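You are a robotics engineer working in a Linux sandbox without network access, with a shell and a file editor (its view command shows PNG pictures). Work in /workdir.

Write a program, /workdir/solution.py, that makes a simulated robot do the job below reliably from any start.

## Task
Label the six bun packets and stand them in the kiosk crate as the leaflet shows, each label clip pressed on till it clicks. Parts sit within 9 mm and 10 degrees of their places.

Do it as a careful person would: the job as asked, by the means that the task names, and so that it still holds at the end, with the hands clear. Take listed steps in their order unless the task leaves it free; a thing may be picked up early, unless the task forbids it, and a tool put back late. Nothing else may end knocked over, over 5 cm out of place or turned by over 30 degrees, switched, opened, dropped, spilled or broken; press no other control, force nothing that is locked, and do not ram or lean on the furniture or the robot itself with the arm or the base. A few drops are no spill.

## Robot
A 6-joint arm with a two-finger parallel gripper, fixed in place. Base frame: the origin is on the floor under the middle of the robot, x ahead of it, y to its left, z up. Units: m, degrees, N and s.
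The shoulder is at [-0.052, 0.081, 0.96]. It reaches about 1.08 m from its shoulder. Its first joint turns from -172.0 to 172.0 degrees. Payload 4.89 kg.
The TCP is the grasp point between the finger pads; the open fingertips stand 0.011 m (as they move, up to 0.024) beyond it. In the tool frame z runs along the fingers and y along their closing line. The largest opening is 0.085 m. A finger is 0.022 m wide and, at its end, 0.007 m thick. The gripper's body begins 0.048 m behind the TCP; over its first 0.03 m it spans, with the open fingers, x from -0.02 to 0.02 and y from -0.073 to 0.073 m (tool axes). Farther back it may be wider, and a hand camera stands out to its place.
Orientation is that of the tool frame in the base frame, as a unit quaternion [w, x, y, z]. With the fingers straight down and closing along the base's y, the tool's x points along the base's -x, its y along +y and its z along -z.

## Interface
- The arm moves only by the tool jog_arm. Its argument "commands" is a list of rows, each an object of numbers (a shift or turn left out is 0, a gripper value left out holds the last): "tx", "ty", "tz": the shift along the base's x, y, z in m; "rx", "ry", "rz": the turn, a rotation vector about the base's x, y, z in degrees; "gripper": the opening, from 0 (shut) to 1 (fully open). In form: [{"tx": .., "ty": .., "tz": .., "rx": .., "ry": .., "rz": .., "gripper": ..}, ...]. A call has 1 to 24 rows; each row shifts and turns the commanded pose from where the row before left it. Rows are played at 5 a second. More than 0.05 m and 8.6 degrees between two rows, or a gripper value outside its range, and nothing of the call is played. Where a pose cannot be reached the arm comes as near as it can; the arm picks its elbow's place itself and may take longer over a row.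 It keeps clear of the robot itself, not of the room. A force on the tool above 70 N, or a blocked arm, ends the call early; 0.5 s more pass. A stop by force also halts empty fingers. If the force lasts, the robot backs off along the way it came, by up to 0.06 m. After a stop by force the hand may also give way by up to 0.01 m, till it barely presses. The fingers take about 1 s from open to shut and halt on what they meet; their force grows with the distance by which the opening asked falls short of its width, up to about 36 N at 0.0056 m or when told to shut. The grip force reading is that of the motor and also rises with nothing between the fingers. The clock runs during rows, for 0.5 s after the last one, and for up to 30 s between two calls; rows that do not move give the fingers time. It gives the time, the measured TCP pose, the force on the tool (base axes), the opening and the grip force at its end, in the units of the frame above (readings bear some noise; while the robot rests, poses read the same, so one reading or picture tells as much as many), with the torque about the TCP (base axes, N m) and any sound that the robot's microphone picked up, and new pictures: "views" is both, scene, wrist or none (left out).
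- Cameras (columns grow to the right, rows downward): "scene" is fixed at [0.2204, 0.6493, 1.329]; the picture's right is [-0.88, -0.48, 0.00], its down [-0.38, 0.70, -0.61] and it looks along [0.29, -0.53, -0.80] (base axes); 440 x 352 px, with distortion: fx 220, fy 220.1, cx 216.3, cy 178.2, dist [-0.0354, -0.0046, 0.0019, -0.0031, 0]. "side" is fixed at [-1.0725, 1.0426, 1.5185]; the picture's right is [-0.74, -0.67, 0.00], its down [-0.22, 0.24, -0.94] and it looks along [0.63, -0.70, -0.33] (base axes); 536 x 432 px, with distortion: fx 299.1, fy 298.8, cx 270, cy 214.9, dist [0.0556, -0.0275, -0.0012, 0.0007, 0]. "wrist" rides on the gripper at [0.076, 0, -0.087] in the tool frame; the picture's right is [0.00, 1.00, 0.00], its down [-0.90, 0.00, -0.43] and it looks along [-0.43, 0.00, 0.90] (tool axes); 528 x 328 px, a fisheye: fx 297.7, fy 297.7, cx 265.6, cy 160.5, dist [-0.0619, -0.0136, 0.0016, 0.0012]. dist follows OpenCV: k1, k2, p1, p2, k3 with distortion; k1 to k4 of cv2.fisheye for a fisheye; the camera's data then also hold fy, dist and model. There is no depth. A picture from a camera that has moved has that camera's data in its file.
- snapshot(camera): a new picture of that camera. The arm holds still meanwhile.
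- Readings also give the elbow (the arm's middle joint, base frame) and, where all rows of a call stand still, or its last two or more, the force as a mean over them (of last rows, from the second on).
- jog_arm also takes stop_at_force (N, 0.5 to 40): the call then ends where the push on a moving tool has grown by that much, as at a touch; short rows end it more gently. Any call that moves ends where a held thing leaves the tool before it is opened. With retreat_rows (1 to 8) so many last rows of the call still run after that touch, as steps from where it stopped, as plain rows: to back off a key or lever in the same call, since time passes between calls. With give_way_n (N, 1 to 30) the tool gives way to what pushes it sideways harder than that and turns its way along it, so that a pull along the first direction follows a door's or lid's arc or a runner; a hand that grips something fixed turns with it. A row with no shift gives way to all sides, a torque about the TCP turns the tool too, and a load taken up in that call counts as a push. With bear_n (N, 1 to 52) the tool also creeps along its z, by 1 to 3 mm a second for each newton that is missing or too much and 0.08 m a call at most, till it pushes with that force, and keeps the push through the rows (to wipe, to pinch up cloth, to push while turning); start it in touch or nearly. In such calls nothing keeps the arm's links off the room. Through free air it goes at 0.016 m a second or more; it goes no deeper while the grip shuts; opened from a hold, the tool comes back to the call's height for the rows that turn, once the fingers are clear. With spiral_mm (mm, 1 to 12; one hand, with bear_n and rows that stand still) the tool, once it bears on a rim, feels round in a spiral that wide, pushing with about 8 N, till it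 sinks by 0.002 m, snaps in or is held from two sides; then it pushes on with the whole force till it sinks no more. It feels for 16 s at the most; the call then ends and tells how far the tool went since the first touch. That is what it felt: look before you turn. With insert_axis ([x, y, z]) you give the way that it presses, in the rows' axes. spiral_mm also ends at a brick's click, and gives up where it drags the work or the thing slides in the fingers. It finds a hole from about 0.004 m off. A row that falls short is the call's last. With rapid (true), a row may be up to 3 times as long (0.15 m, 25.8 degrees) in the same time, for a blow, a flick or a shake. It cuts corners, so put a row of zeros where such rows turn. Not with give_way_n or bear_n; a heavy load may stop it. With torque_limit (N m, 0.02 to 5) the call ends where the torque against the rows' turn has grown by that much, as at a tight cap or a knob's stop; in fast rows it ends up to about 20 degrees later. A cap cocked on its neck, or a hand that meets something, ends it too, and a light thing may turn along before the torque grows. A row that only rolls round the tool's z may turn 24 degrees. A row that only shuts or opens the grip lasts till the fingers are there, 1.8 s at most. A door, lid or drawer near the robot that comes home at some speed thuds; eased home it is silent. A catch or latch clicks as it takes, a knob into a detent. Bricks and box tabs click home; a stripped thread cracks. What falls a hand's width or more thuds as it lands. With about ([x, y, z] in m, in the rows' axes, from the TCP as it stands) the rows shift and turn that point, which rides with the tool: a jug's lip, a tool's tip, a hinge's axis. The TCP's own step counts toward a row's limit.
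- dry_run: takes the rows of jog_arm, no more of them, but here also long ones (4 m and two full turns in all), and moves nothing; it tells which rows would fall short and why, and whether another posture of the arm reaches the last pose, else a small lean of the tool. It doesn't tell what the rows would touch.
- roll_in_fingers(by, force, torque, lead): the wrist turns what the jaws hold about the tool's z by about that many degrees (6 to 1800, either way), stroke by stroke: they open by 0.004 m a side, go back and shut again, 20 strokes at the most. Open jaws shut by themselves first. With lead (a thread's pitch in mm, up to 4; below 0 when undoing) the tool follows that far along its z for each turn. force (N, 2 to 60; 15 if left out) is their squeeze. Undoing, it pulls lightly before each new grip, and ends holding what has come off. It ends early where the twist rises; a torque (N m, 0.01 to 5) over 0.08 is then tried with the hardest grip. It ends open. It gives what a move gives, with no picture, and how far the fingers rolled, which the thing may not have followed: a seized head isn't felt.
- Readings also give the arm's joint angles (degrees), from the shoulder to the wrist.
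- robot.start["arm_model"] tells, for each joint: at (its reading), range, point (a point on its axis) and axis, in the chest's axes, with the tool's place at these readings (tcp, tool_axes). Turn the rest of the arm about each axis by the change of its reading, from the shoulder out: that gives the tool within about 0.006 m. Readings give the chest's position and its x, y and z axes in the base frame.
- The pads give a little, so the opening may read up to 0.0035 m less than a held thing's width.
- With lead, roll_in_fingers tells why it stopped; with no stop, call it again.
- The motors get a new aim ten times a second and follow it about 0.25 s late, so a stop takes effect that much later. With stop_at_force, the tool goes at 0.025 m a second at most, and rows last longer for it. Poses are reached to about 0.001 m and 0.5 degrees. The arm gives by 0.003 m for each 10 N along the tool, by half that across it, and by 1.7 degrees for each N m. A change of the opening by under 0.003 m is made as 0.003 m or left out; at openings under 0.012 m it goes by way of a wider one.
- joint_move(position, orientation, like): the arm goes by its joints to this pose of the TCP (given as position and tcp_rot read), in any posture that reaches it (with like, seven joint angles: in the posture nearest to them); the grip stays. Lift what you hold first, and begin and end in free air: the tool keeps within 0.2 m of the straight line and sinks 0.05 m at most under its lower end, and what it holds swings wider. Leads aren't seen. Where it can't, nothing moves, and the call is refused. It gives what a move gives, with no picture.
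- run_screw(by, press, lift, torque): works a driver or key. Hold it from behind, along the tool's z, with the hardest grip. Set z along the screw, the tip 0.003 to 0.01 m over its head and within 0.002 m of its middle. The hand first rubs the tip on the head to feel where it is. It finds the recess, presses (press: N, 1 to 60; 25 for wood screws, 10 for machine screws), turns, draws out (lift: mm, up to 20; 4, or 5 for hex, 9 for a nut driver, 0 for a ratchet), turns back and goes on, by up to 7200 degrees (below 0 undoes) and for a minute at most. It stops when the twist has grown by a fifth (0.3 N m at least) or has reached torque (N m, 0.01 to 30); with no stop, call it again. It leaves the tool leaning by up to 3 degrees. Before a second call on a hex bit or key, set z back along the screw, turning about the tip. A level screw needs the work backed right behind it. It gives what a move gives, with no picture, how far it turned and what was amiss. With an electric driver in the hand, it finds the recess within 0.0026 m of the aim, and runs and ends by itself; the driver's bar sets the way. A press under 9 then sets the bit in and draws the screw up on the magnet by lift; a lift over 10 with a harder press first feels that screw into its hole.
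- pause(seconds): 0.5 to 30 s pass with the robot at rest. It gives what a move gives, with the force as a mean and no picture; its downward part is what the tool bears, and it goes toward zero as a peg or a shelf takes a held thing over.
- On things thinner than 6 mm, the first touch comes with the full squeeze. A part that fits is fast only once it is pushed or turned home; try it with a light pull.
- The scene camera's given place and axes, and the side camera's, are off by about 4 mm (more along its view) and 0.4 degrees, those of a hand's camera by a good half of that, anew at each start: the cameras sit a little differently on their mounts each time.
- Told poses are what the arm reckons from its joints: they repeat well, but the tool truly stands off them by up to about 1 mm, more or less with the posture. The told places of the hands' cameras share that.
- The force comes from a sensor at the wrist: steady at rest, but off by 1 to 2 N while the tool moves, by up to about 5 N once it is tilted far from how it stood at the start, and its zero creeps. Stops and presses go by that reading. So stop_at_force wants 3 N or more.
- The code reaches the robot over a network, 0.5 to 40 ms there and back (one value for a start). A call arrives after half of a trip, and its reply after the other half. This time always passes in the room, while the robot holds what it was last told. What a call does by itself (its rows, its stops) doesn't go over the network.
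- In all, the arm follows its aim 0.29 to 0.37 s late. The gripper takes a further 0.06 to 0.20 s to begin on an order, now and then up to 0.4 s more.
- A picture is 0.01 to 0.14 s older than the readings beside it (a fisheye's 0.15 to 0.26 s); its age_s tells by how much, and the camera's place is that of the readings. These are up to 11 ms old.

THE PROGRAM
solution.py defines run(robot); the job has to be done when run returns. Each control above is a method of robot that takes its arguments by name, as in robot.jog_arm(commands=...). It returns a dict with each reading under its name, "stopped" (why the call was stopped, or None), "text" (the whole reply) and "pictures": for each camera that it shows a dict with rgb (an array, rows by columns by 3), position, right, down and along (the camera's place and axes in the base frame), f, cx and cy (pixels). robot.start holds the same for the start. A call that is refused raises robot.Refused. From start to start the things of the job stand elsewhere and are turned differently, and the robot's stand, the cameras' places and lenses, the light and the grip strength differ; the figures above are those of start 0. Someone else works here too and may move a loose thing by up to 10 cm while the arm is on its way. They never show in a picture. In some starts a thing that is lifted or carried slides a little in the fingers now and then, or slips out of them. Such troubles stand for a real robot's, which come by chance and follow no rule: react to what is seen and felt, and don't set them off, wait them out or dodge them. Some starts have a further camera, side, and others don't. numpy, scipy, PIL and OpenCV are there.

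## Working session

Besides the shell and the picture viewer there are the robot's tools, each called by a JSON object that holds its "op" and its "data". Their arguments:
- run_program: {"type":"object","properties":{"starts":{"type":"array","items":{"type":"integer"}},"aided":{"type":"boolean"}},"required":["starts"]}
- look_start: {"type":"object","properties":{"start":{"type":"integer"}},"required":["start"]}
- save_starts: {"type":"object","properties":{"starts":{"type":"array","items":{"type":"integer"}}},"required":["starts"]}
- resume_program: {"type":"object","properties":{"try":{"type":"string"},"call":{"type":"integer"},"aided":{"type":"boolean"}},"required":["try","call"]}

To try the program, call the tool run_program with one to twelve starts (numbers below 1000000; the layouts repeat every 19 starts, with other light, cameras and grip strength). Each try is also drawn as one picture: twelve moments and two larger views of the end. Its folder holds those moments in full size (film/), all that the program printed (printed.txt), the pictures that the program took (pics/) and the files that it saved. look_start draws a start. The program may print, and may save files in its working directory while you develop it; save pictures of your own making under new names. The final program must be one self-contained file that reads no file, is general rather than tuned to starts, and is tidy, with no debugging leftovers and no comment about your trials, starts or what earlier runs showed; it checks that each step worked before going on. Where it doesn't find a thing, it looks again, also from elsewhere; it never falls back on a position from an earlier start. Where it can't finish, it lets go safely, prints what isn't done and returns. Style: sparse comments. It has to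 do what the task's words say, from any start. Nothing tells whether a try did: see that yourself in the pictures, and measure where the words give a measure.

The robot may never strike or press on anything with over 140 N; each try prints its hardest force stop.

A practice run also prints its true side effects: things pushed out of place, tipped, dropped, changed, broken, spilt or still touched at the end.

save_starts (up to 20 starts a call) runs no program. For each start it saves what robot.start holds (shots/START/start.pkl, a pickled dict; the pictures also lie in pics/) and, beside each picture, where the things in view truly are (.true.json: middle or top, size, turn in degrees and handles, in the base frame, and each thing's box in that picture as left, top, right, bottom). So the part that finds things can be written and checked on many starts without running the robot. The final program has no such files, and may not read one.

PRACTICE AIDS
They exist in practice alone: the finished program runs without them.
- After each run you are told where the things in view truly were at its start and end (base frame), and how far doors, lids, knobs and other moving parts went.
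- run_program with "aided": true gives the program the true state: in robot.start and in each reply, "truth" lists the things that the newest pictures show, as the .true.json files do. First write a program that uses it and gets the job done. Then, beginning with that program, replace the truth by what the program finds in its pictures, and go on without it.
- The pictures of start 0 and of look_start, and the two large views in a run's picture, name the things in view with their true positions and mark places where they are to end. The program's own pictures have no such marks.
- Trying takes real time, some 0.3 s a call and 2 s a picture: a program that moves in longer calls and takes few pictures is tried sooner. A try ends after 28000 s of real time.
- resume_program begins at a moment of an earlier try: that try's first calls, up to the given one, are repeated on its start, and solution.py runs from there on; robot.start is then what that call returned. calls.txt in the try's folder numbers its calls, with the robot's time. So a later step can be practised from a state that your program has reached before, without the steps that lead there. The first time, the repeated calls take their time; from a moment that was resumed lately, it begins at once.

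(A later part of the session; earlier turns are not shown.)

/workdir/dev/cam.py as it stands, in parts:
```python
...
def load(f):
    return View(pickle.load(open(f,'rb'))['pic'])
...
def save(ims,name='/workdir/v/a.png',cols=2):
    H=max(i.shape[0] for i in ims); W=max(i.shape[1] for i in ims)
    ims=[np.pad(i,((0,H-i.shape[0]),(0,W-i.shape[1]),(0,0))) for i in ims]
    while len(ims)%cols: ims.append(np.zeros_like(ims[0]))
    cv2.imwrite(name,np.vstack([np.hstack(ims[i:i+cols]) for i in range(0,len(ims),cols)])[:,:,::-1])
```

{"op": "run_program", "data": {"starts": [113,114,115,116,117,118,119,120,121,122]}}

```text
start 113: the program ran to its end; ended at 510 s after 270 calls; force stops 0; side effects: none; picture: runs/052_start113/film.png
truly, at the start (base frame, m): golden bun packet middle [0.684, 0.471, 0.819], turned 82.0 degrees; golden bun packet middle [0.847, -0.007, 0.819], turned -47.0 degrees; sugared bun packet middle [1.089, 0.186, 0.819], turned -172.0 degrees; sugared bun packet middle [0.555, 0.402, 0.819], turned -43.0 degrees; cocoa bun packet middle [0.445, 0.364, 0.819], turned 17.0 degrees; cocoa bun packet middle [1.009, 0.092, 0.819], turned -52.0 degrees; red label clip middle [0.748, -0.036, 0.777], turned -46.0 degrees; red label clip middle [0.59, 0.129, 0.777], turned -46.0 degrees; green label clip middle [0.537, 0.184, 0.777], turned -46.0 degrees; green label clip middle [0.695, 0.019, 0.777], turned -46.0 degrees; blue label clip middle [0.643, 0.074, 0.777], turned -46.0 degrees; blue label clip middle [0.8, -0.09, 0.777], turned -46.0 degrees; label rail middle [0.669, 0.047, 0.765], turned -46.0 degrees
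truly, at the end (base frame, m): golden bun packet middle [0.661, 0.211, 0.827], turned -45.0 degrees; golden bun packet middle [0.762, 0.117, 0.827], turned -45.0 degrees; sugared bun packet middle [0.716, 0.266, 0.827], turned 135.0 degrees; sugared bun packet middle [0.808, 0.167, 0.827], turned -45.0 degrees; cocoa bun packet middle [0.763, 0.316, 0.827], turned -45.0 degrees; cocoa bun packet middle [0.863, 0.219, 0.827], turned -45.0 degrees; red label clip middle [0.762, 0.117, 0.893], turned -45.0 degrees; red label clip middle [0.661, 0.211, 0.893], turned -45.0 degrees; green label clip middle [0.716, 0.266, 0.893], turned -45.0 degrees; green label clip middle [0.808, 0.167, 0.893], turned -45.0 degrees; blue label clip middle [0.863, 0.219, 0.893], turned -45.0 degrees; blue label clip middle [0.763, 0.316, 0.893], turned -45.0 degrees; label rail middle [0.668, 0.046, 0.765], turned -46.0 degrees; wooden kiosk crate middle [0.764, 0.22, 0.776], turned -45.0 degrees
truly, parts that move: gift box right inner wall turns from 90 (shut) to 0 (open) degrees: 0 at the start, 0 to 0 on the way, 0 at the end

start 114: the program ran to its end; ended at 643 s after 345 calls; force stops 0; side effects: none; picture: runs/052_start114/film.png
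truly, at the start (base frame, m): golden bun packet middle [0.824, 0.507, 0.819], turned 133.0 degrees; golden bun packet middle [0.95, 0.419, 0.819], turned -61.0 degrees; sugared bun packet middle [1.078, 0.217, 0.819], turned -99.0 degrees; sugared bun packet middle [0.596, 0.526, 0.819], turned -54.0 degrees; cocoa bun packet middle [0.607, 0.385, 0.819], turned 129.0 degrees; cocoa bun packet middle [0.931, 0.066, 0.819], turned -51.0 degrees; red label clip middle [0.729, 0.153, 0.777], turned -41.0 degrees; red label clip middle [0.557, 0.303, 0.777], turned -41.0 degrees; green label clip middle [0.5, 0.353, 0.777], turned -41.0 degrees; green label clip middle [0.672, 0.203, 0.777], turned -41.0 degrees; blue label clip middle [0.615, 0.253, 0.777], turned -41.0 degrees; blue label clip middle [0.787, 0.103, 0.777], turned -41.0 degrees; label rail middle [0.643, 0.228, 0.765], turned -41.0 degrees
truly, at the end (base frame, m): golden bun packet middle [0.834, 0.189, 0.827], turned 135.0 degrees; golden bun packet middle [0.733, 0.288, 0.827], turned 135.0 degrees; sugared bun packet middle [0.786, 0.337, 0.827], turned 135.0 degrees; sugared bun packet middle [0.882, 0.241, 0.827], turned -45.0 degrees; cocoa bun packet middle [0.835, 0.389, 0.827], turned 135.0 degrees; cocoa bun packet middle [0.939, 0.287, 0.827], turned -45.0 degrees; red label clip middle [0.834, 0.189, 0.893], turned -45.0 degrees; red label clip middle [0.733, 0.288, 0.893], turned -45.0 degrees; green label clip middle [0.786, 0.337, 0.893], turned -45.0 degrees; green label clip middle [0.882, 0.241, 0.893], turned -45.0 degrees; blue label clip middle [0.835, 0.389, 0.893], turned -45.0 degrees; blue label clip middle [0.939, 0.287, 0.893], turned -45.0 degrees; label rail middle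 [0.643, 0.228, 0.765], turned -41.0 degrees; wooden kiosk crate middle [0.834, 0.29, 0.776], turned -45.0 degrees
truly, parts that move: gift box right inner wall turns from 90 (shut) to 0 (open) degrees: 0 at the start, 0 to 0 on the way, 0 at the end; gift box right lid wing turns from 90 (shut) to 0 (open) degrees: 0 at the start, 0 to 0 on the way, 0 at the end

start 115: the program ran to its end; ended at 543 s after 287 calls; force stops 0; side effects: none; picture: runs/052_start115/film.png
truly, at the start (base frame, m): golden bun packet middle [0.498, 0.419, 0.819], turned -28.0 degrees; golden bun packet middle [0.981, 0.013, 0.819], turned -46.0 degrees; sugared bun packet middle [1.082, 0.21, 0.819], turned 150.0 degrees; sugared bun packet middle [0.662, 0.417, 0.819], turned 14.0 degrees; cocoa bun packet middle [0.644, 0.553, 0.819], turned 42.0 degrees; cocoa bun packet middle [0.937, 0.349, 0.819], turned -39.0 degrees; red label clip middle [0.754, 0.07, 0.777], turned -41.0 degrees; red label clip middle [0.583, 0.221, 0.777], turned -41.0 degrees; green label clip middle [0.526, 0.271, 0.777], turned -41.0 degrees; green label clip middle [0.697, 0.12, 0.777], turned -41.0 degrees; blue label clip middle [0.64, 0.17, 0.777], turned -41.0 degrees; blue label clip middle [0.811, 0.02, 0.777], turned -41.0 degrees; label rail middle [0.668, 0.145, 0.765], turned -41.0 degrees; wooden kiosk crate middle [0.799, 0.255, 0.776], turned -45.0 degrees
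truly, at the end (base frame, m): golden bun packet middle [0.699, 0.251, 0.827], turned -45.0 degrees; golden bun packet middle [0.797, 0.153, 0.827], turned -45.0 degrees; sugared bun packet middle [0.75, 0.303, 0.827], turned 135.0 degrees; sugared bun packet middle [0.848, 0.205, 0.827], turned -45.0 degrees; cocoa bun packet middle [0.8, 0.353, 0.827], turned -45.0 degrees; cocoa bun packet middle [0.897, 0.256, 0.827], turned -45.0 degrees; red label clip middle [0.797, 0.153, 0.893], turned -45.0 degrees; red label clip middle [0.699, 0.251, 0.893], turned -45.0 degrees; green label clip middle [0.75, 0.303, 0.893], turned -45.0 degrees; green label clip middle [0.848, 0.205, 0.893], turned -45.0 degrees; blue label clip middle [0.8, 0.353, 0.893], turned -45.0 degrees; blue label clip middle [0.897, 0.256, 0.893], turned -45.0 degrees; label rail middle [0.668, 0.145, 0.765], turned -41.0 degrees; wooden kiosk crate middle [0.799, 0.255, 0.776], turned -45.0 degrees
truly, parts that move: gift box right lid wing turns from 90 (shut) to 0 (open) degrees: 0 at the start, 0 to 0 on the way, 0 at the end; gift box right inner wall turns from 90 (shut) to 0 (open) degrees: 0 at the start, 0 to 0 on the way, 0 at the end

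start 116: the program ran to its end; ended at 515 s after 270 calls; force stops 0; side effects: none; picture: runs/052_start116/film.png
truly, at the start (base frame, m): golden bun packet middle [0.728, 0.583, 0.819], turned 145.0 degrees; golden bun packet middle [0.948, -0.022, 0.819], turned -128.0 degrees; sugared bun packet middle [1.058, 0.169, 0.819], turned -32.0 degrees; sugared bun packet middle [0.702, 0.472, 0.819], turned 142.0 degrees; cocoa bun packet middle [0.603, 0.391, 0.819], turned -30.0 degrees; cocoa bun packet middle [0.991, 0.115, 0.819], turned -50.0 degrees; red label clip middle [0.771, 0.06, 0.777], turned -47.0 degrees; red label clip middle [0.614, 0.226, 0.777], turned -47.0 degrees; green label clip middle [0.562, 0.281, 0.777], turned -47.0 degrees; green label clip middle [0.718, 0.115, 0.777], turned -47.0 degrees; blue label clip middle [0.666, 0.17, 0.777], turned -47.0 degrees; blue label clip middle [0.823, 0.005, 0.777], turned -47.0 degrees; red sticker middle [0.387, 0.6, 0.815], turned -45.0 degrees; label feeder middle [0.421, 0.634, 0.777], turned -45.0 degrees; label rail middle [0.692, 0.143, 0.765], turned -47.0 degrees; wooden kiosk crate middle [0.834, 0.29, 0.776], turned -45.0 degrees
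truly, at the end (base frame, m): golden bun packet middle [0.736, 0.288, 0.827], turned 135.0 degrees; golden bun packet middle [0.834, 0.189, 0.827], turned 135.0 degrees; sugared bun packet middle [0.786, 0.34, 0.827], turned -45.0 degrees; sugared bun packet middle [0.883, 0.244, 0.827], turned -45.0 degrees; cocoa bun packet middle [0.836, 0.392, 0.827], turned -45.0 degrees; cocoa bun packet middle [0.936, 0.292, 0.827], turned -45.0 degrees; red label clip middle [0.834, 0.189, 0.893], turned -45.0 degrees; red label clip middle [0.736, 0.288, 0.893], turned -45.0 degrees; green label clip middle [0.786, 0.34, 0.893], turned -45.0 degrees; green label clip middle [0.883, 0.244, 0.893], turned -45.0 degrees; blue label clip middle [0.936, 0.292, 0.893], turned -45.0 degrees; blue label clip middle [0.836, 0.392, 0.893], turned -45.0 degrees; label rail middle [0.692, 0.143, 0.765], turned -47.0 degrees; wooden kiosk crate middle [0.834, 0.29, 0.776], turned -45.0 degrees

start 117: the program ran to its end; ended at 524 s after 285 calls; force stops 0; side effects: none; picture: runs/052_start117/film.png
truly, at the start (base frame, m): golden bun packet middle [0.652, 0.521, 0.819], turned 127.0 degrees; golden bun packet middle [0.967, -0.005, 0.819], turned -32.0 degrees; sugared bun packet middle [1.093, 0.161, 0.819], turned 21.0 degrees; sugared bun packet middle [0.671, 0.369, 0.819], turned -31.0 degrees; cocoa bun packet middle [0.533, 0.369, 0.819], turned 111.0 degrees; cocoa bun packet middle [1.02, 0.085, 0.819], turned -44.0 degrees; red label clip middle [0.796, 0.019, 0.777], turned -38.0 degrees; red label clip middle [0.616, 0.159, 0.777], turned -38.0 degrees; green label clip middle [0.556, 0.206, 0.777], turned -38.0 degrees; green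 label clip middle [0.736, 0.066, 0.777], turned -38.0 degrees; blue label clip middle [0.676, 0.113, 0.777], turned -38.0 degrees; blue label clip middle [0.856, -0.028, 0.777], turned -38.0 degrees; label rail middle [0.706, 0.089, 0.765], turned -38.0 degrees; wooden kiosk crate middle [0.834, 0.22, 0.776], turned -45.0 degrees
truly, at the end (base frame, m): golden bun packet middle [0.735, 0.217, 0.827], turned -45.0 degrees; golden bun packet middle [0.836, 0.12, 0.827], turned -46.0 degrees; sugared bun packet middle [0.786, 0.267, 0.827], turned -45.0 degrees; sugared bun packet middle [0.884, 0.173, 0.827], turned -45.0 degrees; cocoa bun packet middle [0.836, 0.319, 0.827], turned -45.0 degrees; cocoa bun packet middle [0.936, 0.22, 0.827], turned -44.0 degrees; red label clip middle [0.836, 0.12, 0.893], turned -46.0 degrees; red label clip middle [0.735, 0.217, 0.893], turned -45.0 degrees; green label clip middle [0.786, 0.267, 0.893], turned -45.0 degrees; green label clip middle [0.884, 0.173, 0.893], turned -45.0 degrees; blue label clip middle [0.936, 0.22, 0.893], turned -44.0 degrees; blue label clip middle [0.836, 0.319, 0.893], turned -45.0 degrees; label rail middle [0.706, 0.089, 0.765], turned -38.0 degrees; wooden kiosk crate middle [0.834, 0.22, 0.776], turned -45.0 degrees

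start 118: the program ran to its end; ended at 577 s after 299 calls; force stops 0; side effects: none; picture: runs/052_start118/film.png
truly, at the start (base frame, m): golden bun packet middle [0.714, 0.575, 0.819], turned -64.0 degrees; golden bun packet middle [0.926, 0.066, 0.819], turned -78.0 degrees; sugared bun packet middle [1.089, 0.229, 0.819], turned -112.0 degrees; sugared bun packet middle [0.612, 0.428, 0.819], turned -70.0 degrees; cocoa bun packet middle [0.91, 0.434, 0.819], turned 142.0 degrees; cocoa bun packet middle [1.043, 0.13, 0.819], turned -41.0 degrees; red label clip middle [0.728, 0.151, 0.777], turned -42.0 degrees; red label clip middle [0.558, 0.303, 0.777], turned -42.0 degrees; green label clip middle [0.502, 0.354, 0.777], turned -42.0 degrees; green label clip middle [0.672, 0.202, 0.777], turned -42.0 degrees; blue label clip middle [0.615, 0.252, 0.777], turned -42.0 degrees; blue label clip middle [0.785, 0.1, 0.777], turned -42.0 degrees; red sticker middle [0.387, 0.6, 0.815], turned -45.0 degrees; gift box right front ear middle [0.189, 0.683, 0.741], turned to -0.0 degrees (shut 90.0, open 0.0); gift box right inner wall middle [0.293, 0.69, 0.741], turned to 0.0 degrees (shut 90.0, open 0.0)
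truly, at the end (base frame, m): golden bun packet middle [0.736, 0.29, 0.827], turned 135.0 degrees; golden bun packet middle [0.83, 0.194, 0.827], turned 135.0 degrees; sugared bun packet middle [0.787, 0.337, 0.827], turned 136.0 degrees; sugared bun packet middle [0.883, 0.243, 0.827], turned 135.0 degrees; cocoa bun packet middle [0.937, 0.294, 0.827], turned 136.0 degrees; cocoa bun packet middle [0.837, 0.39, 0.827], turned -46.0 degrees; red label clip middle [0.83, 0.194, 0.893], turned -45.0 degrees; red label clip middle [0.736, 0.29, 0.893], turned -45.0 degrees; green label clip middle [0.787, 0.337, 0.893], turned -45.0 degrees; green label clip middle [0.883, 0.243, 0.893], turned -45.0 degrees; blue label clip middle [0.837, 0.39, 0.893], turned -46.0 degrees; blue label clip middle [0.937, 0.294, 0.893], turned -44.0 degrees; label rail middle [0.644, 0.228, 0.765], turned -42.0 degrees; wooden kiosk crate middle [0.834, 0.29, 0.776], turned -45.0 degrees
truly, parts that move: gift box right front ear turns from 90 (shut) to 0 (open) degrees: -0 at the start, -0 to -0 on the way, -0 at the end; gift box right inner wall turns from 90 (shut) to 0 (open) degrees: 0 at the start, 0 to 0 on the way, 0 at the end

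start 119: the program ran to its end; ended at 501 s after 274 calls; force stops 0; side effects: none; picture: runs/052_start119/film.png
truly, at the start (base frame, m): golden bun packet middle [0.406, 0.802, 0.819], turned -177.0 degrees; golden bun packet middle [0.684, 0.521, 0.819], turned 110.0 degrees; sugared bun packet middle [0.646, 0.766, 0.819], turned -156.0 degrees; sugared bun packet middle [0.137, 0.753, 0.819], turned 41.0 degrees; cocoa bun packet middle [0.128, 0.61, 0.819], turned -102.0 degrees; cocoa bun packet middle [0.64, 0.659, 0.819], turned -25.0 degrees; red label clip middle [0.449, 0.466, 0.777], turned 2.0 degrees; red label clip middle [0.221, 0.459, 0.777], turned 2.0 degrees; green label clip middle [0.145, 0.456, 0.777], turned 2.0 degrees; green label clip middle [0.373, 0.464, 0.777], turned 2.0 degrees; blue label clip middle [0.297, 0.461, 0.777], turned 2.0 degrees; blue label clip middle [0.525, 0.469, 0.777], turned 2.0 degrees; label rail middle [0.335, 0.463, 0.765], turned 2.0 degrees; wooden kiosk crate middle [0.385, 0.645, 0.776], turned 0.0 degrees
truly, at the end (base frame, m): golden bun packet middle [0.453, 0.574, 0.827], turned -180.0 degrees; golden bun packet middle [0.314, 0.577, 0.827], turned 0.0 degrees; sugared bun packet middle [0.313, 0.646, 0.827], turned 180.0 degrees; sugared bun packet middle [0.451, 0.648, 0.827], turned -1.0 degrees; cocoa bun packet middle [0.316, 0.719, 0.827], turned 180.0 degrees; cocoa bun packet middle [0.451, 0.718, 0.827], turned 0.0 degrees; red label clip middle [0.453, 0.574, 0.893], turned 0.0 degrees; red label clip middle [0.314, 0.577, 0.893], turned 0.0 degrees; green label clip middle [0.313, 0.646, 0.893], turned 0.0 degrees; green label clip middle [0.451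, 0.648, 0.893], turned 0.0 degrees; blue label clip middle [0.316, 0.719, 0.893], turned 0.0 degrees; blue label clip middle [0.451, 0.718, 0.893], turned 0.0 degrees; label rail middle [0.335, 0.463, 0.765], turned 2.0 degrees; wooden kiosk crate middle [0.385, 0.645, 0.776], turned 0.0 degrees

start 120: the program ran to its end; ended at 566 s after 310 calls; force stops 0; side effects: none; picture: runs/052_start120/film.png
truly, at the start (base frame, m): golden bun packet middle [0.664, 0.547, 0.819], turned 151.0 degrees; golden bun packet middle [0.851, 0.411, 0.819], turned 133.0 degrees; sugared bun packet middle [0.993, 0.18, 0.819], turned -56.0 degrees; sugared bun packet middle [0.586, 0.473, 0.819], turned -82.0 degrees; cocoa bun packet middle [0.47, 0.429, 0.819], turned 128.0 degrees; cocoa bun packet middle [0.933, 0.104, 0.819], turned -48.0 degrees; red label clip middle [0.728, 0.058, 0.777], turned -42.0 degrees; red label clip middle [0.56, 0.211, 0.777], turned -42.0 degrees; green label clip middle [0.504, 0.263, 0.777], turned -42.0 degrees; green label clip middle [0.672, 0.109, 0.777], turned -42.0 degrees; blue label clip middle [0.616, 0.16, 0.777], turned -42.0 degrees; blue label clip middle [0.784, 0.006, 0.777], turned -42.0 degrees; red sticker middle [0.317, 0.6, 0.815], turned -45.0 degrees; label feeder middle [0.35, 0.634, 0.777], turned -45.0 degrees; gift box right inner wall middle [0.222, 0.69, 0.741], turned to 0.0 degrees (shut 90.0, open 0.0)
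truly, at the end (base frame, m): golden bun packet middle [0.665, 0.287, 0.827], turned 135.0 degrees; golden bun packet middle [0.762, 0.189, 0.827], turned 135.0 degrees; sugared bun packet middle [0.712, 0.341, 0.827], turned -45.0 degrees; sugared bun packet middle [0.813, 0.238, 0.827], turned 135.0 degrees; cocoa bun packet middle [0.767, 0.388, 0.827], turned -45.0 degrees; cocoa bun packet middle [0.862, 0.291, 0.827], turned -45.0 degrees; red label clip middle [0.762, 0.189, 0.893], turned -45.0 degrees; red label clip middle [0.665, 0.287, 0.893], turned -45.0 degrees; green label clip middle [0.712, 0.341, 0.893], turned -45.0 degrees; green label clip middle [0.813, 0.238, 0.893], turned -45.0 degrees; blue label clip middle [0.862, 0.291, 0.893], turned -45.0 degrees; blue label clip middle [0.767, 0.388, 0.893], turned -45.0 degrees; label rail middle [0.644, 0.134, 0.765], turned -42.0 degrees; wooden kiosk crate middle [0.764, 0.29, 0.776], turned -45.0 degrees
truly, parts that move: gift box right inner wall turns from 90 (shut) to 0 (open) degrees: 0 at the start, 0 to 0 on the way, 0 at the end

start 121: the program ran to its end; ended at 620 s after 319 calls; force stops 0; side effects: none; picture: runs/052_start121/film.png
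truly, at the start (base frame, m): golden bun packet middle [0.736, 0.559, 0.819], turned 88.0 degrees; golden bun packet middle [0.946, 0.021, 0.819], turned 25.0 degrees; sugared bun packet middle [1.021, 0.165, 0.819], turned -100.0 degrees; sugared bun packet middle [0.655, 0.404, 0.819], turned 72.0 degrees; cocoa bun packet middle [0.586, 0.503, 0.819], turned -173.0 degrees; cocoa bun packet middle [1.116, 0.247, 0.819], turned 125.0 degrees; red label clip middle [0.785, 0.112, 0.777], turned -41.0 degrees; red label clip middle [0.613, 0.262, 0.777], turned -41.0 degrees; green label clip middle [0.556, 0.312, 0.777], turned -41.0 degrees; green label clip middle [0.728, 0.162, 0.777], turned -41.0 degrees; blue label clip middle [0.67, 0.212, 0.777], turned -41.0 degrees; blue label clip middle [0.842, 0.062, 0.777], turned -41.0 degrees; red sticker middle [0.387, 0.6, 0.815], turned -45.0 degrees; label feeder middle [0.421, 0.634, 0.777], turned -45.0 degrees; gift box right front ear middle [0.189, 0.683, 0.741], turned to -0.0 degrees (shut 90.0, open 0.0); gift box right inner wall middle [0.293, 0.69, 0.741], turned to 0.0 degrees (shut 90.0, open 0.0)
truly, at the end (base frame, m): golden bun packet middle [0.736, 0.288, 0.827], turned -45.0 degrees; golden bun packet middle [0.834, 0.19, 0.827], turned -45.0 degrees; sugared bun packet middle [0.787, 0.34, 0.827], turned 135.0 degrees; sugared bun packet middle [0.883, 0.242, 0.827], turned -45.0 degrees; cocoa bun packet middle [0.934, 0.293, 0.827], turned 135.0 degrees; cocoa bun packet middle [0.838, 0.39, 0.827], turned -45.0 degrees; red label clip middle [0.736, 0.288, 0.893], turned -45.0 degrees; red label clip middle [0.834, 0.19, 0.893], turned -45.0 degrees; green label clip middle [0.787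, 0.34, 0.893], turned -45.0 degrees; green label clip middle [0.883, 0.242, 0.893], turned -45.0 degrees; blue label clip middle [0.934, 0.293, 0.893], turned -45.0 degrees; blue label clip middle [0.838, 0.39, 0.893], turned -46.0 degrees; label rail middle [0.699, 0.187, 0.765], turned -41.0 degrees; wooden kiosk crate middle [0.834, 0.29, 0.776], turned -45.0 degrees
truly, parts that move: gift box right front ear turns from 90 (shut) to 0 (open) degrees: -0 at the start, -0 to -0 on the way, -0 at the end; gift box right inner wall turns from 90 (shut) to 0 (open) degrees: 0 at the start, 0 to 0 on the way, 0 at the end; gift box right lid wing turns from 90 (shut) to 0 (open) degrees: 0 at the start, 0 to 0 on the way, 0 at the end; gift box right wall top turns from 90 (shut) to 0 (open) degrees: 0 at the start, 0 to 0 on the way, 0 at the end

start 122: the program ran to its end; ended at 531 s after 287 calls; force stops 0; side effects: none; picture: runs/052_start122/film.png
truly, at the start (base frame, m): golden bun packet middle [0.77, 0.409, 0.819], turned 24.0 degrees; golden bun packet middle [0.956, -0.141, 0.819], turned -48.0 degrees; sugared bun packet middle [1.091, -0.013, 0.819], turned -52.0 degrees; sugared bun packet middle [0.647, 0.313, 0.819], turned -17.0 degrees; cocoa bun packet middle [0.572, 0.24, 0.819], turned -49.0 degrees; cocoa bun packet middle [1.031, -0.097, 0.819], turned -45.0 degrees; red label clip middle [0.798, -0.106, 0.777], turned -49.0 degrees; red label clip middle [0.647, 0.065, 0.777], turned -49.0 degrees; green label clip middle [0.597, 0.122, 0.777], turned -49.0 degrees; green label clip middle [0.748, -0.049, 0.777], turned -49.0 degrees; blue label clip middle [0.697, 0.008, 0.777], turned -49.0 degrees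; blue label clip middle [0.848, -0.163, 0.777], turned -49.0 degrees; label rail middle [0.722, -0.021, 0.765], turned -49.0 degrees
truly, at the end (base frame, m): golden bun packet middle [0.771, 0.109, 0.827], turned -45.0 degrees; golden bun packet middle [0.869, 0.011, 0.827], turned -45.0 degrees; sugared bun packet middle [0.823, 0.16, 0.827], turned 135.0 degrees; sugared bun packet middle [0.916, 0.063, 0.827], turned -45.0 degrees; cocoa bun packet middle [0.869, 0.208, 0.827], turned -45.0 degrees; cocoa bun packet middle [0.969, 0.114, 0.827], turned -45.0 degrees; red label clip middle [0.869, 0.011, 0.893], turned -45.0 degrees; red label clip middle [0.771, 0.109, 0.893], turned -45.0 degrees; green label clip middle [0.823, 0.16, 0.893], turned -45.0 degrees; green label clip middle [0.916, 0.063, 0.893], turned -45.0 degrees; blue label clip middle [0.969, 0.114, 0.893], turned -45.0 degrees; blue label clip middle [0.869, 0.208, 0.893], turned -45.0 degrees; label rail middle [0.722, -0.021, 0.765], turned -49.0 degrees; wooden kiosk crate middle [0.87, 0.113, 0.776], turned -45.0 degrees
truly, parts that move: gift box right inner wall turns from 90 (shut) to 0 (open) degrees: 0 at the start, 0 to 0 on the way, 0 at the end; gift box right wall top turns from 90 (shut) to 0 (open) degrees: 0 at the start, 0 to 0 on the way, 0 at the end; gift box right outer wall turns from 90 (shut) to 0 (open) degrees: 0 at the start, 0 to 0 on the way, 0 at the end; gift box right lid wing turns from 90 (shut) to 0 (open) degrees: 0 at the start, 0 to 0 on the way, 0 at the end; gift box right back ear turns from 90 (shut) to 0 (open) degrees: 0 at the start, 0 to 0 on the way, 0 at the end
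```

```bash
cd /workdir; cmp solution.py dev/final_v4.py && cmp solution.py runs/052_start113/solution.py && echo same; grep -cE "truth|pickle|open\(|DEBUG" solution.py; for d in runs/052_start*; do echo "$d printed=$(wc -c < $d/printed.txt) calls=$(wc -l < $d/calls.txt) snaps=$(grep -c snapshot $d/calls.txt)"; done; ls runs/052_start114; head -3 runs/052_start114/calls.txt; ls runs/052_start114/pics | head -4; head -c 600 $(ls runs/052_start114/pics/*.json | sed -n 5p)
```

```text
same
0
runs/052_start113 printed=0 calls=270 snaps=39
runs/052_start114 printed=0 calls=345 snaps=45
runs/052_start115 printed=0 calls=287 snaps=41
runs/052_start116 printed=0 calls=270 snaps=39
runs/052_start117 printed=0 calls=285 snaps=39
runs/052_start118 printed=0 calls=299 snaps=41
runs/052_start119 printed=0 calls=274 snaps=39
runs/052_start120 printed=0 calls=310 snaps=46
runs/052_start121 printed=0 calls=319 snaps=43
runs/052_start122 printed=0 calls=287 snaps=42
calls.txt
film
film.png
pics
printed.txt
solution.py
1 4.7 s jog_arm
2 5.5 s jog_arm
3 5.5 s snapshot
000_scene.json
000_scene.png
000_side.json
000_side.png
{"position": [0.7924, 0.1291, 1.119], "right": [-0.9963, 0.0865, -0.003], "down": [0.0731, 0.8593, 0.5062], "along": [0.0464, 0.504, -0.8624], "f": 297.7, "cx": 265.6, "cy": 160.5, "fy": 297.7, "dist": [-0.0619, -0.0136, 0.0016, 0.0012], "model": "fisheye", "age_s": 0.189}
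```

View /workdir/runs/052_start114/film.png

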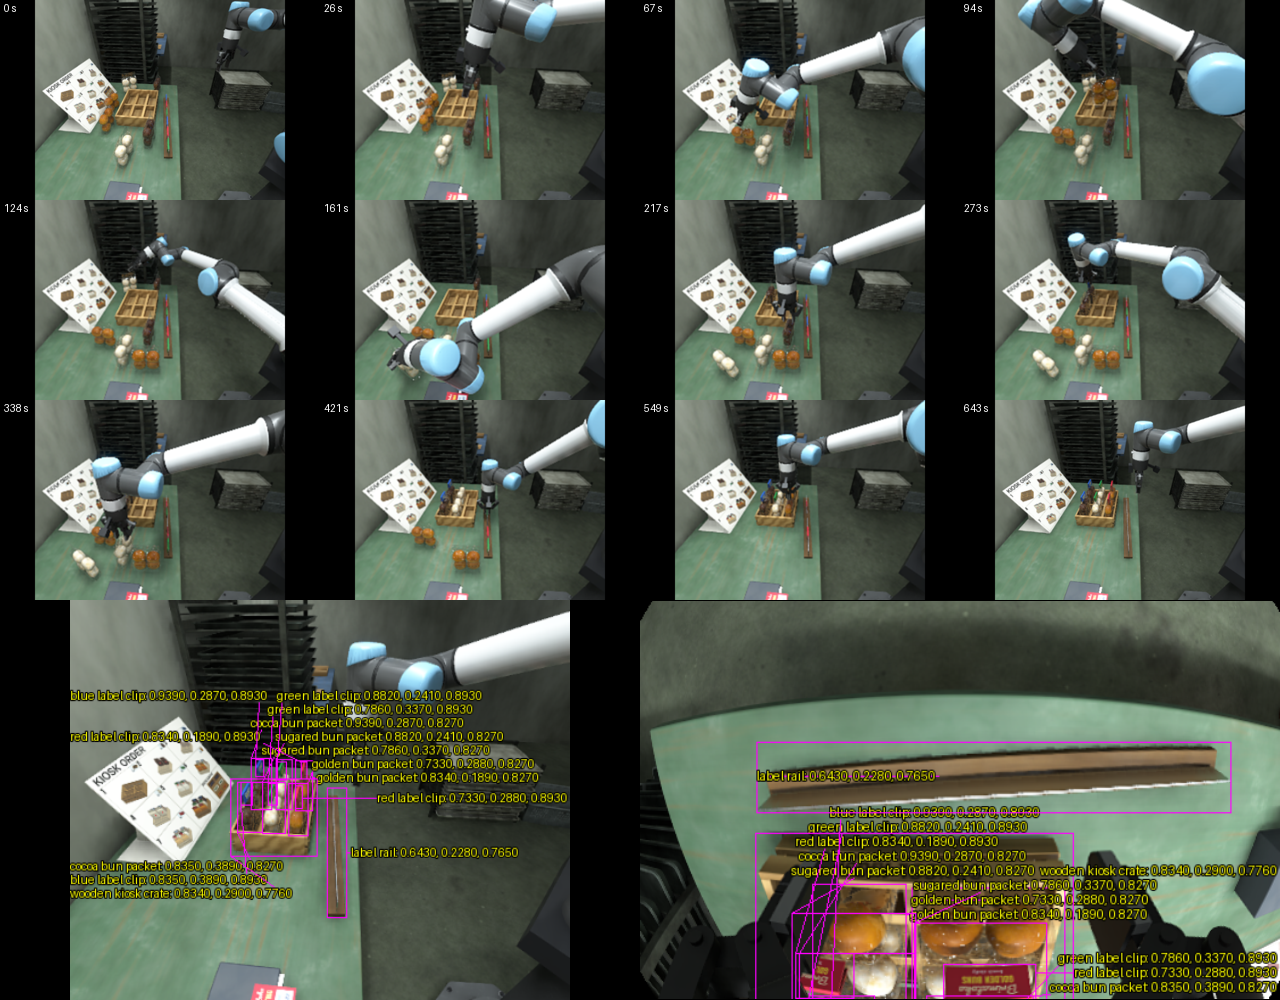

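```bash
cd /workdir; python3 - <<'EOF'
import json,glob,numpy as np
for s in range(113,123):
    fs=sorted(glob.glob(f'runs/052_start{s}/pics/*_wrist.json'))[1:]
    P=np.array([json.load(open(f))['position'] for f in fs])
    T=[l.split()[1] for l in open(f'runs/052_start{s}/calls.txt') if 'snapshot' in l]
    rep=[(i,j) for i in range(1,4) for j in range(i+6,len(P)-4) if np.linalg.norm(P[i:i+3]-P[j:j+3],axis=1).max()<0.03]
    print(s,len(P),len(T),'repeated surveys',rep)
    if s in (120,122):
        print(' '.join(f'{i}:{float(t):.0f}s({p[0]:.2f},{p[1]:.2f},{p[2]:.2f})' for i,(t,p) in enumerate(zip(T,P))))
EOF
```

```text
113 39 39 repeated surveys []
114 45 45 repeated surveys []
115 41 41 repeated surveys []
116 39 39 repeated surveys []
117 39 39 repeated surveys []
118 41 41 repeated surveys []
119 39 39 repeated surveys []
120 46 46 repeated surveys [(1, 28), (2, 29), (3, 30)]
0:4s(0.27,0.38,1.22) 1:12s(0.72,0.13,1.12) 2:16s(0.70,0.06,1.15) 3:19s(0.62,0.15,1.15) 4:22s(0.51,0.11,1.05) 5:25s(0.42,0.34,1.15) 6:30s(0.60,0.34,1.12) 7:45s(0.88,0.16,1.03) 8:59s(0.81,0.34,1.07) 9:81s(0.51,0.37,1.03) 10:103s(0.71,0.44,1.07) 11:122s(0.73,0.16,1.02) 12:130s(0.56,0.21,0.93) 13:146s(0.81,0.35,1.05) 14:166s(0.63,0.26,1.02) 15:174s(0.73,0.06,0.93) 16:188s(0.71,0.44,1.05) 17:210s(0.60,0.40,1.03) 18:230s(0.76,0.29,1.07) 19:253s(0.99,0.18,1.06) 20:269s(0.71,0.34,1.10) 21:290s(0.68,0.11,1.02) 22:298s(0.62,0.16,0.93) 23:312s(0.76,0.29,1.05) 24:331s(0.58,0.20,1.02) 25:339s(0.45,0.31,0.93) 26:351s(0.66,0.40,1.05) 27:366s(0.79,0.47,1.02) 28:389s(0.72,0.13,1.12) 29:393s(0.70,0.06,1.15) 30:396s(0.62,0.15,1.15) 31:399s(0.51,0.11,1.05) 32:403s(0.42,0.35,1.15) 33:407s(0.60,0.34,1.12) 34:418s(0.71,0.24,1.04) 35:428s(0.71,0.24,1.07) 36:446s(0.60,0.58,1.03) 37:462s(0.61,0.34,1.07) 38:481s(0.63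,0.06,1.02) 39:489s(0.67,0.11,0.93) 40:502s(0.71,0.24,1.05) 41:522s(0.53,0.15,1.02) 42:531s(0.50,0.26,0.93) 43:544s(0.61,0.34,1.05) 44:562s(0.62,0.15,1.15) 45:566s(0.52,0.11,1.05)
121 43 43 repeated surveys []
122 42 42 repeated surveys []
0:5s(0.27,0.38,1.22) 1:10s(0.44,0.16,1.22) 2:16s(0.83,-0.05,1.12) 3:20s(0.81,-0.12,1.15) 4:23s(0.73,-0.03,1.15) 5:26s(0.62,-0.07,1.05) 6:30s(0.53,0.17,1.15) 7:34s(0.71,0.16,1.12) 8:52s(1.06,0.01,1.05) 9:78s(0.62,0.51,1.06) 10:97s(0.95,-0.02,0.99) 11:112s(0.89,0.20,1.03) 12:131s(0.52,0.30,1.03) 13:145s(0.82,0.27,1.07) 14:164s(0.84,-0.02,1.02) 15:172s(0.63,0.08,0.92) 16:187s(0.90,0.18,1.03) 17:205s(0.74,0.08,1.02) 18:214s(0.80,-0.11,0.93) 19:227s(0.82,0.26,1.05) 20:241s(0.58,0.34,1.03) 21:257s(0.86,0.12,1.07) 22:275s(0.65,0.62,1.03) 23:290s(0.77,0.21,1.07) 24:309s(0.78,-0.07,1.02) 25:317s(0.70,0.01,0.93) 26:330s(0.87,0.12,1.05) 27:347s(0.69,0.03,1.02) 28:355s(0.54,0.18,0.93) 29:369s(0.77,0.21,1.05) 30:385s(0.89,-0.07,1.02) 31:398s(0.80,0.08,1.06) 32:414s(0.70,0.37,1.03) 33:431s(0.72,0.16,1.07) 34:450s(0.73,-0.12,1.02) 35:458s(0.75,-0.05,0.93) 36:471s(0.81,0.07,1.05) 37:490s(0.64,-0.03,1.02) 38:498s(0.60,0.12,0.93) 39:511s(0.72,0.16,1.05) 40:528s(0.73,-0.03,1.15) 41:532s(0.62,-0.07,1.05)
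```

```bash
cd /workdir/dev; python3 - <<'EOF'
import glob,cv2,numpy as np
from cam import save
fs=sorted(glob.glob('/workdir/runs/052_start120/pics/*_wrist.png'))[1:]
save([cv2.resize(cv2.imread(fs[i])[::-1,::-1,::-1].copy(),None,fx=0.7,fy=0.7) for i in (27,30,35)],cols=3)
EOF
awk '$2>=364 && $2<=390' /workdir/runs/052_start120/calls.txt | tr '\n' ';'
```

```text
194 365.4 s jog_arm;195 366.3 s jog_arm;196 366.3 s snapshot;197 367.6 s jog_arm;198 370.3 s jog_arm;199 371.3 s jog_arm;200 372.4 s jog_arm;201 374.1 s jog_arm;202 379.6 s jog_arm;203 380.9 s jog_arm;204 383.2 s jog_arm;205 387.9 s jog_arm;206 388.8 s jog_arm;207 388.8 s snapshot;
```

View /workdir/v/a.png

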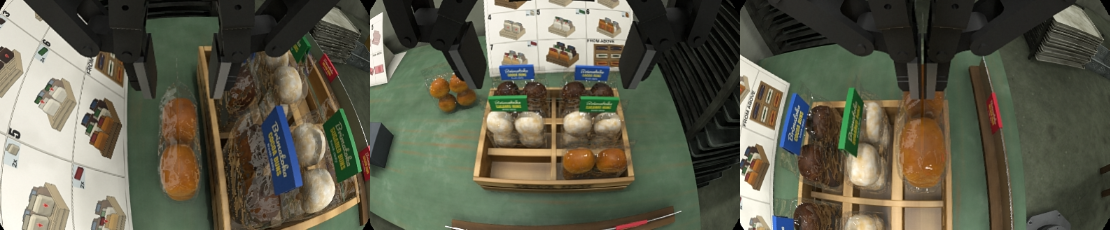

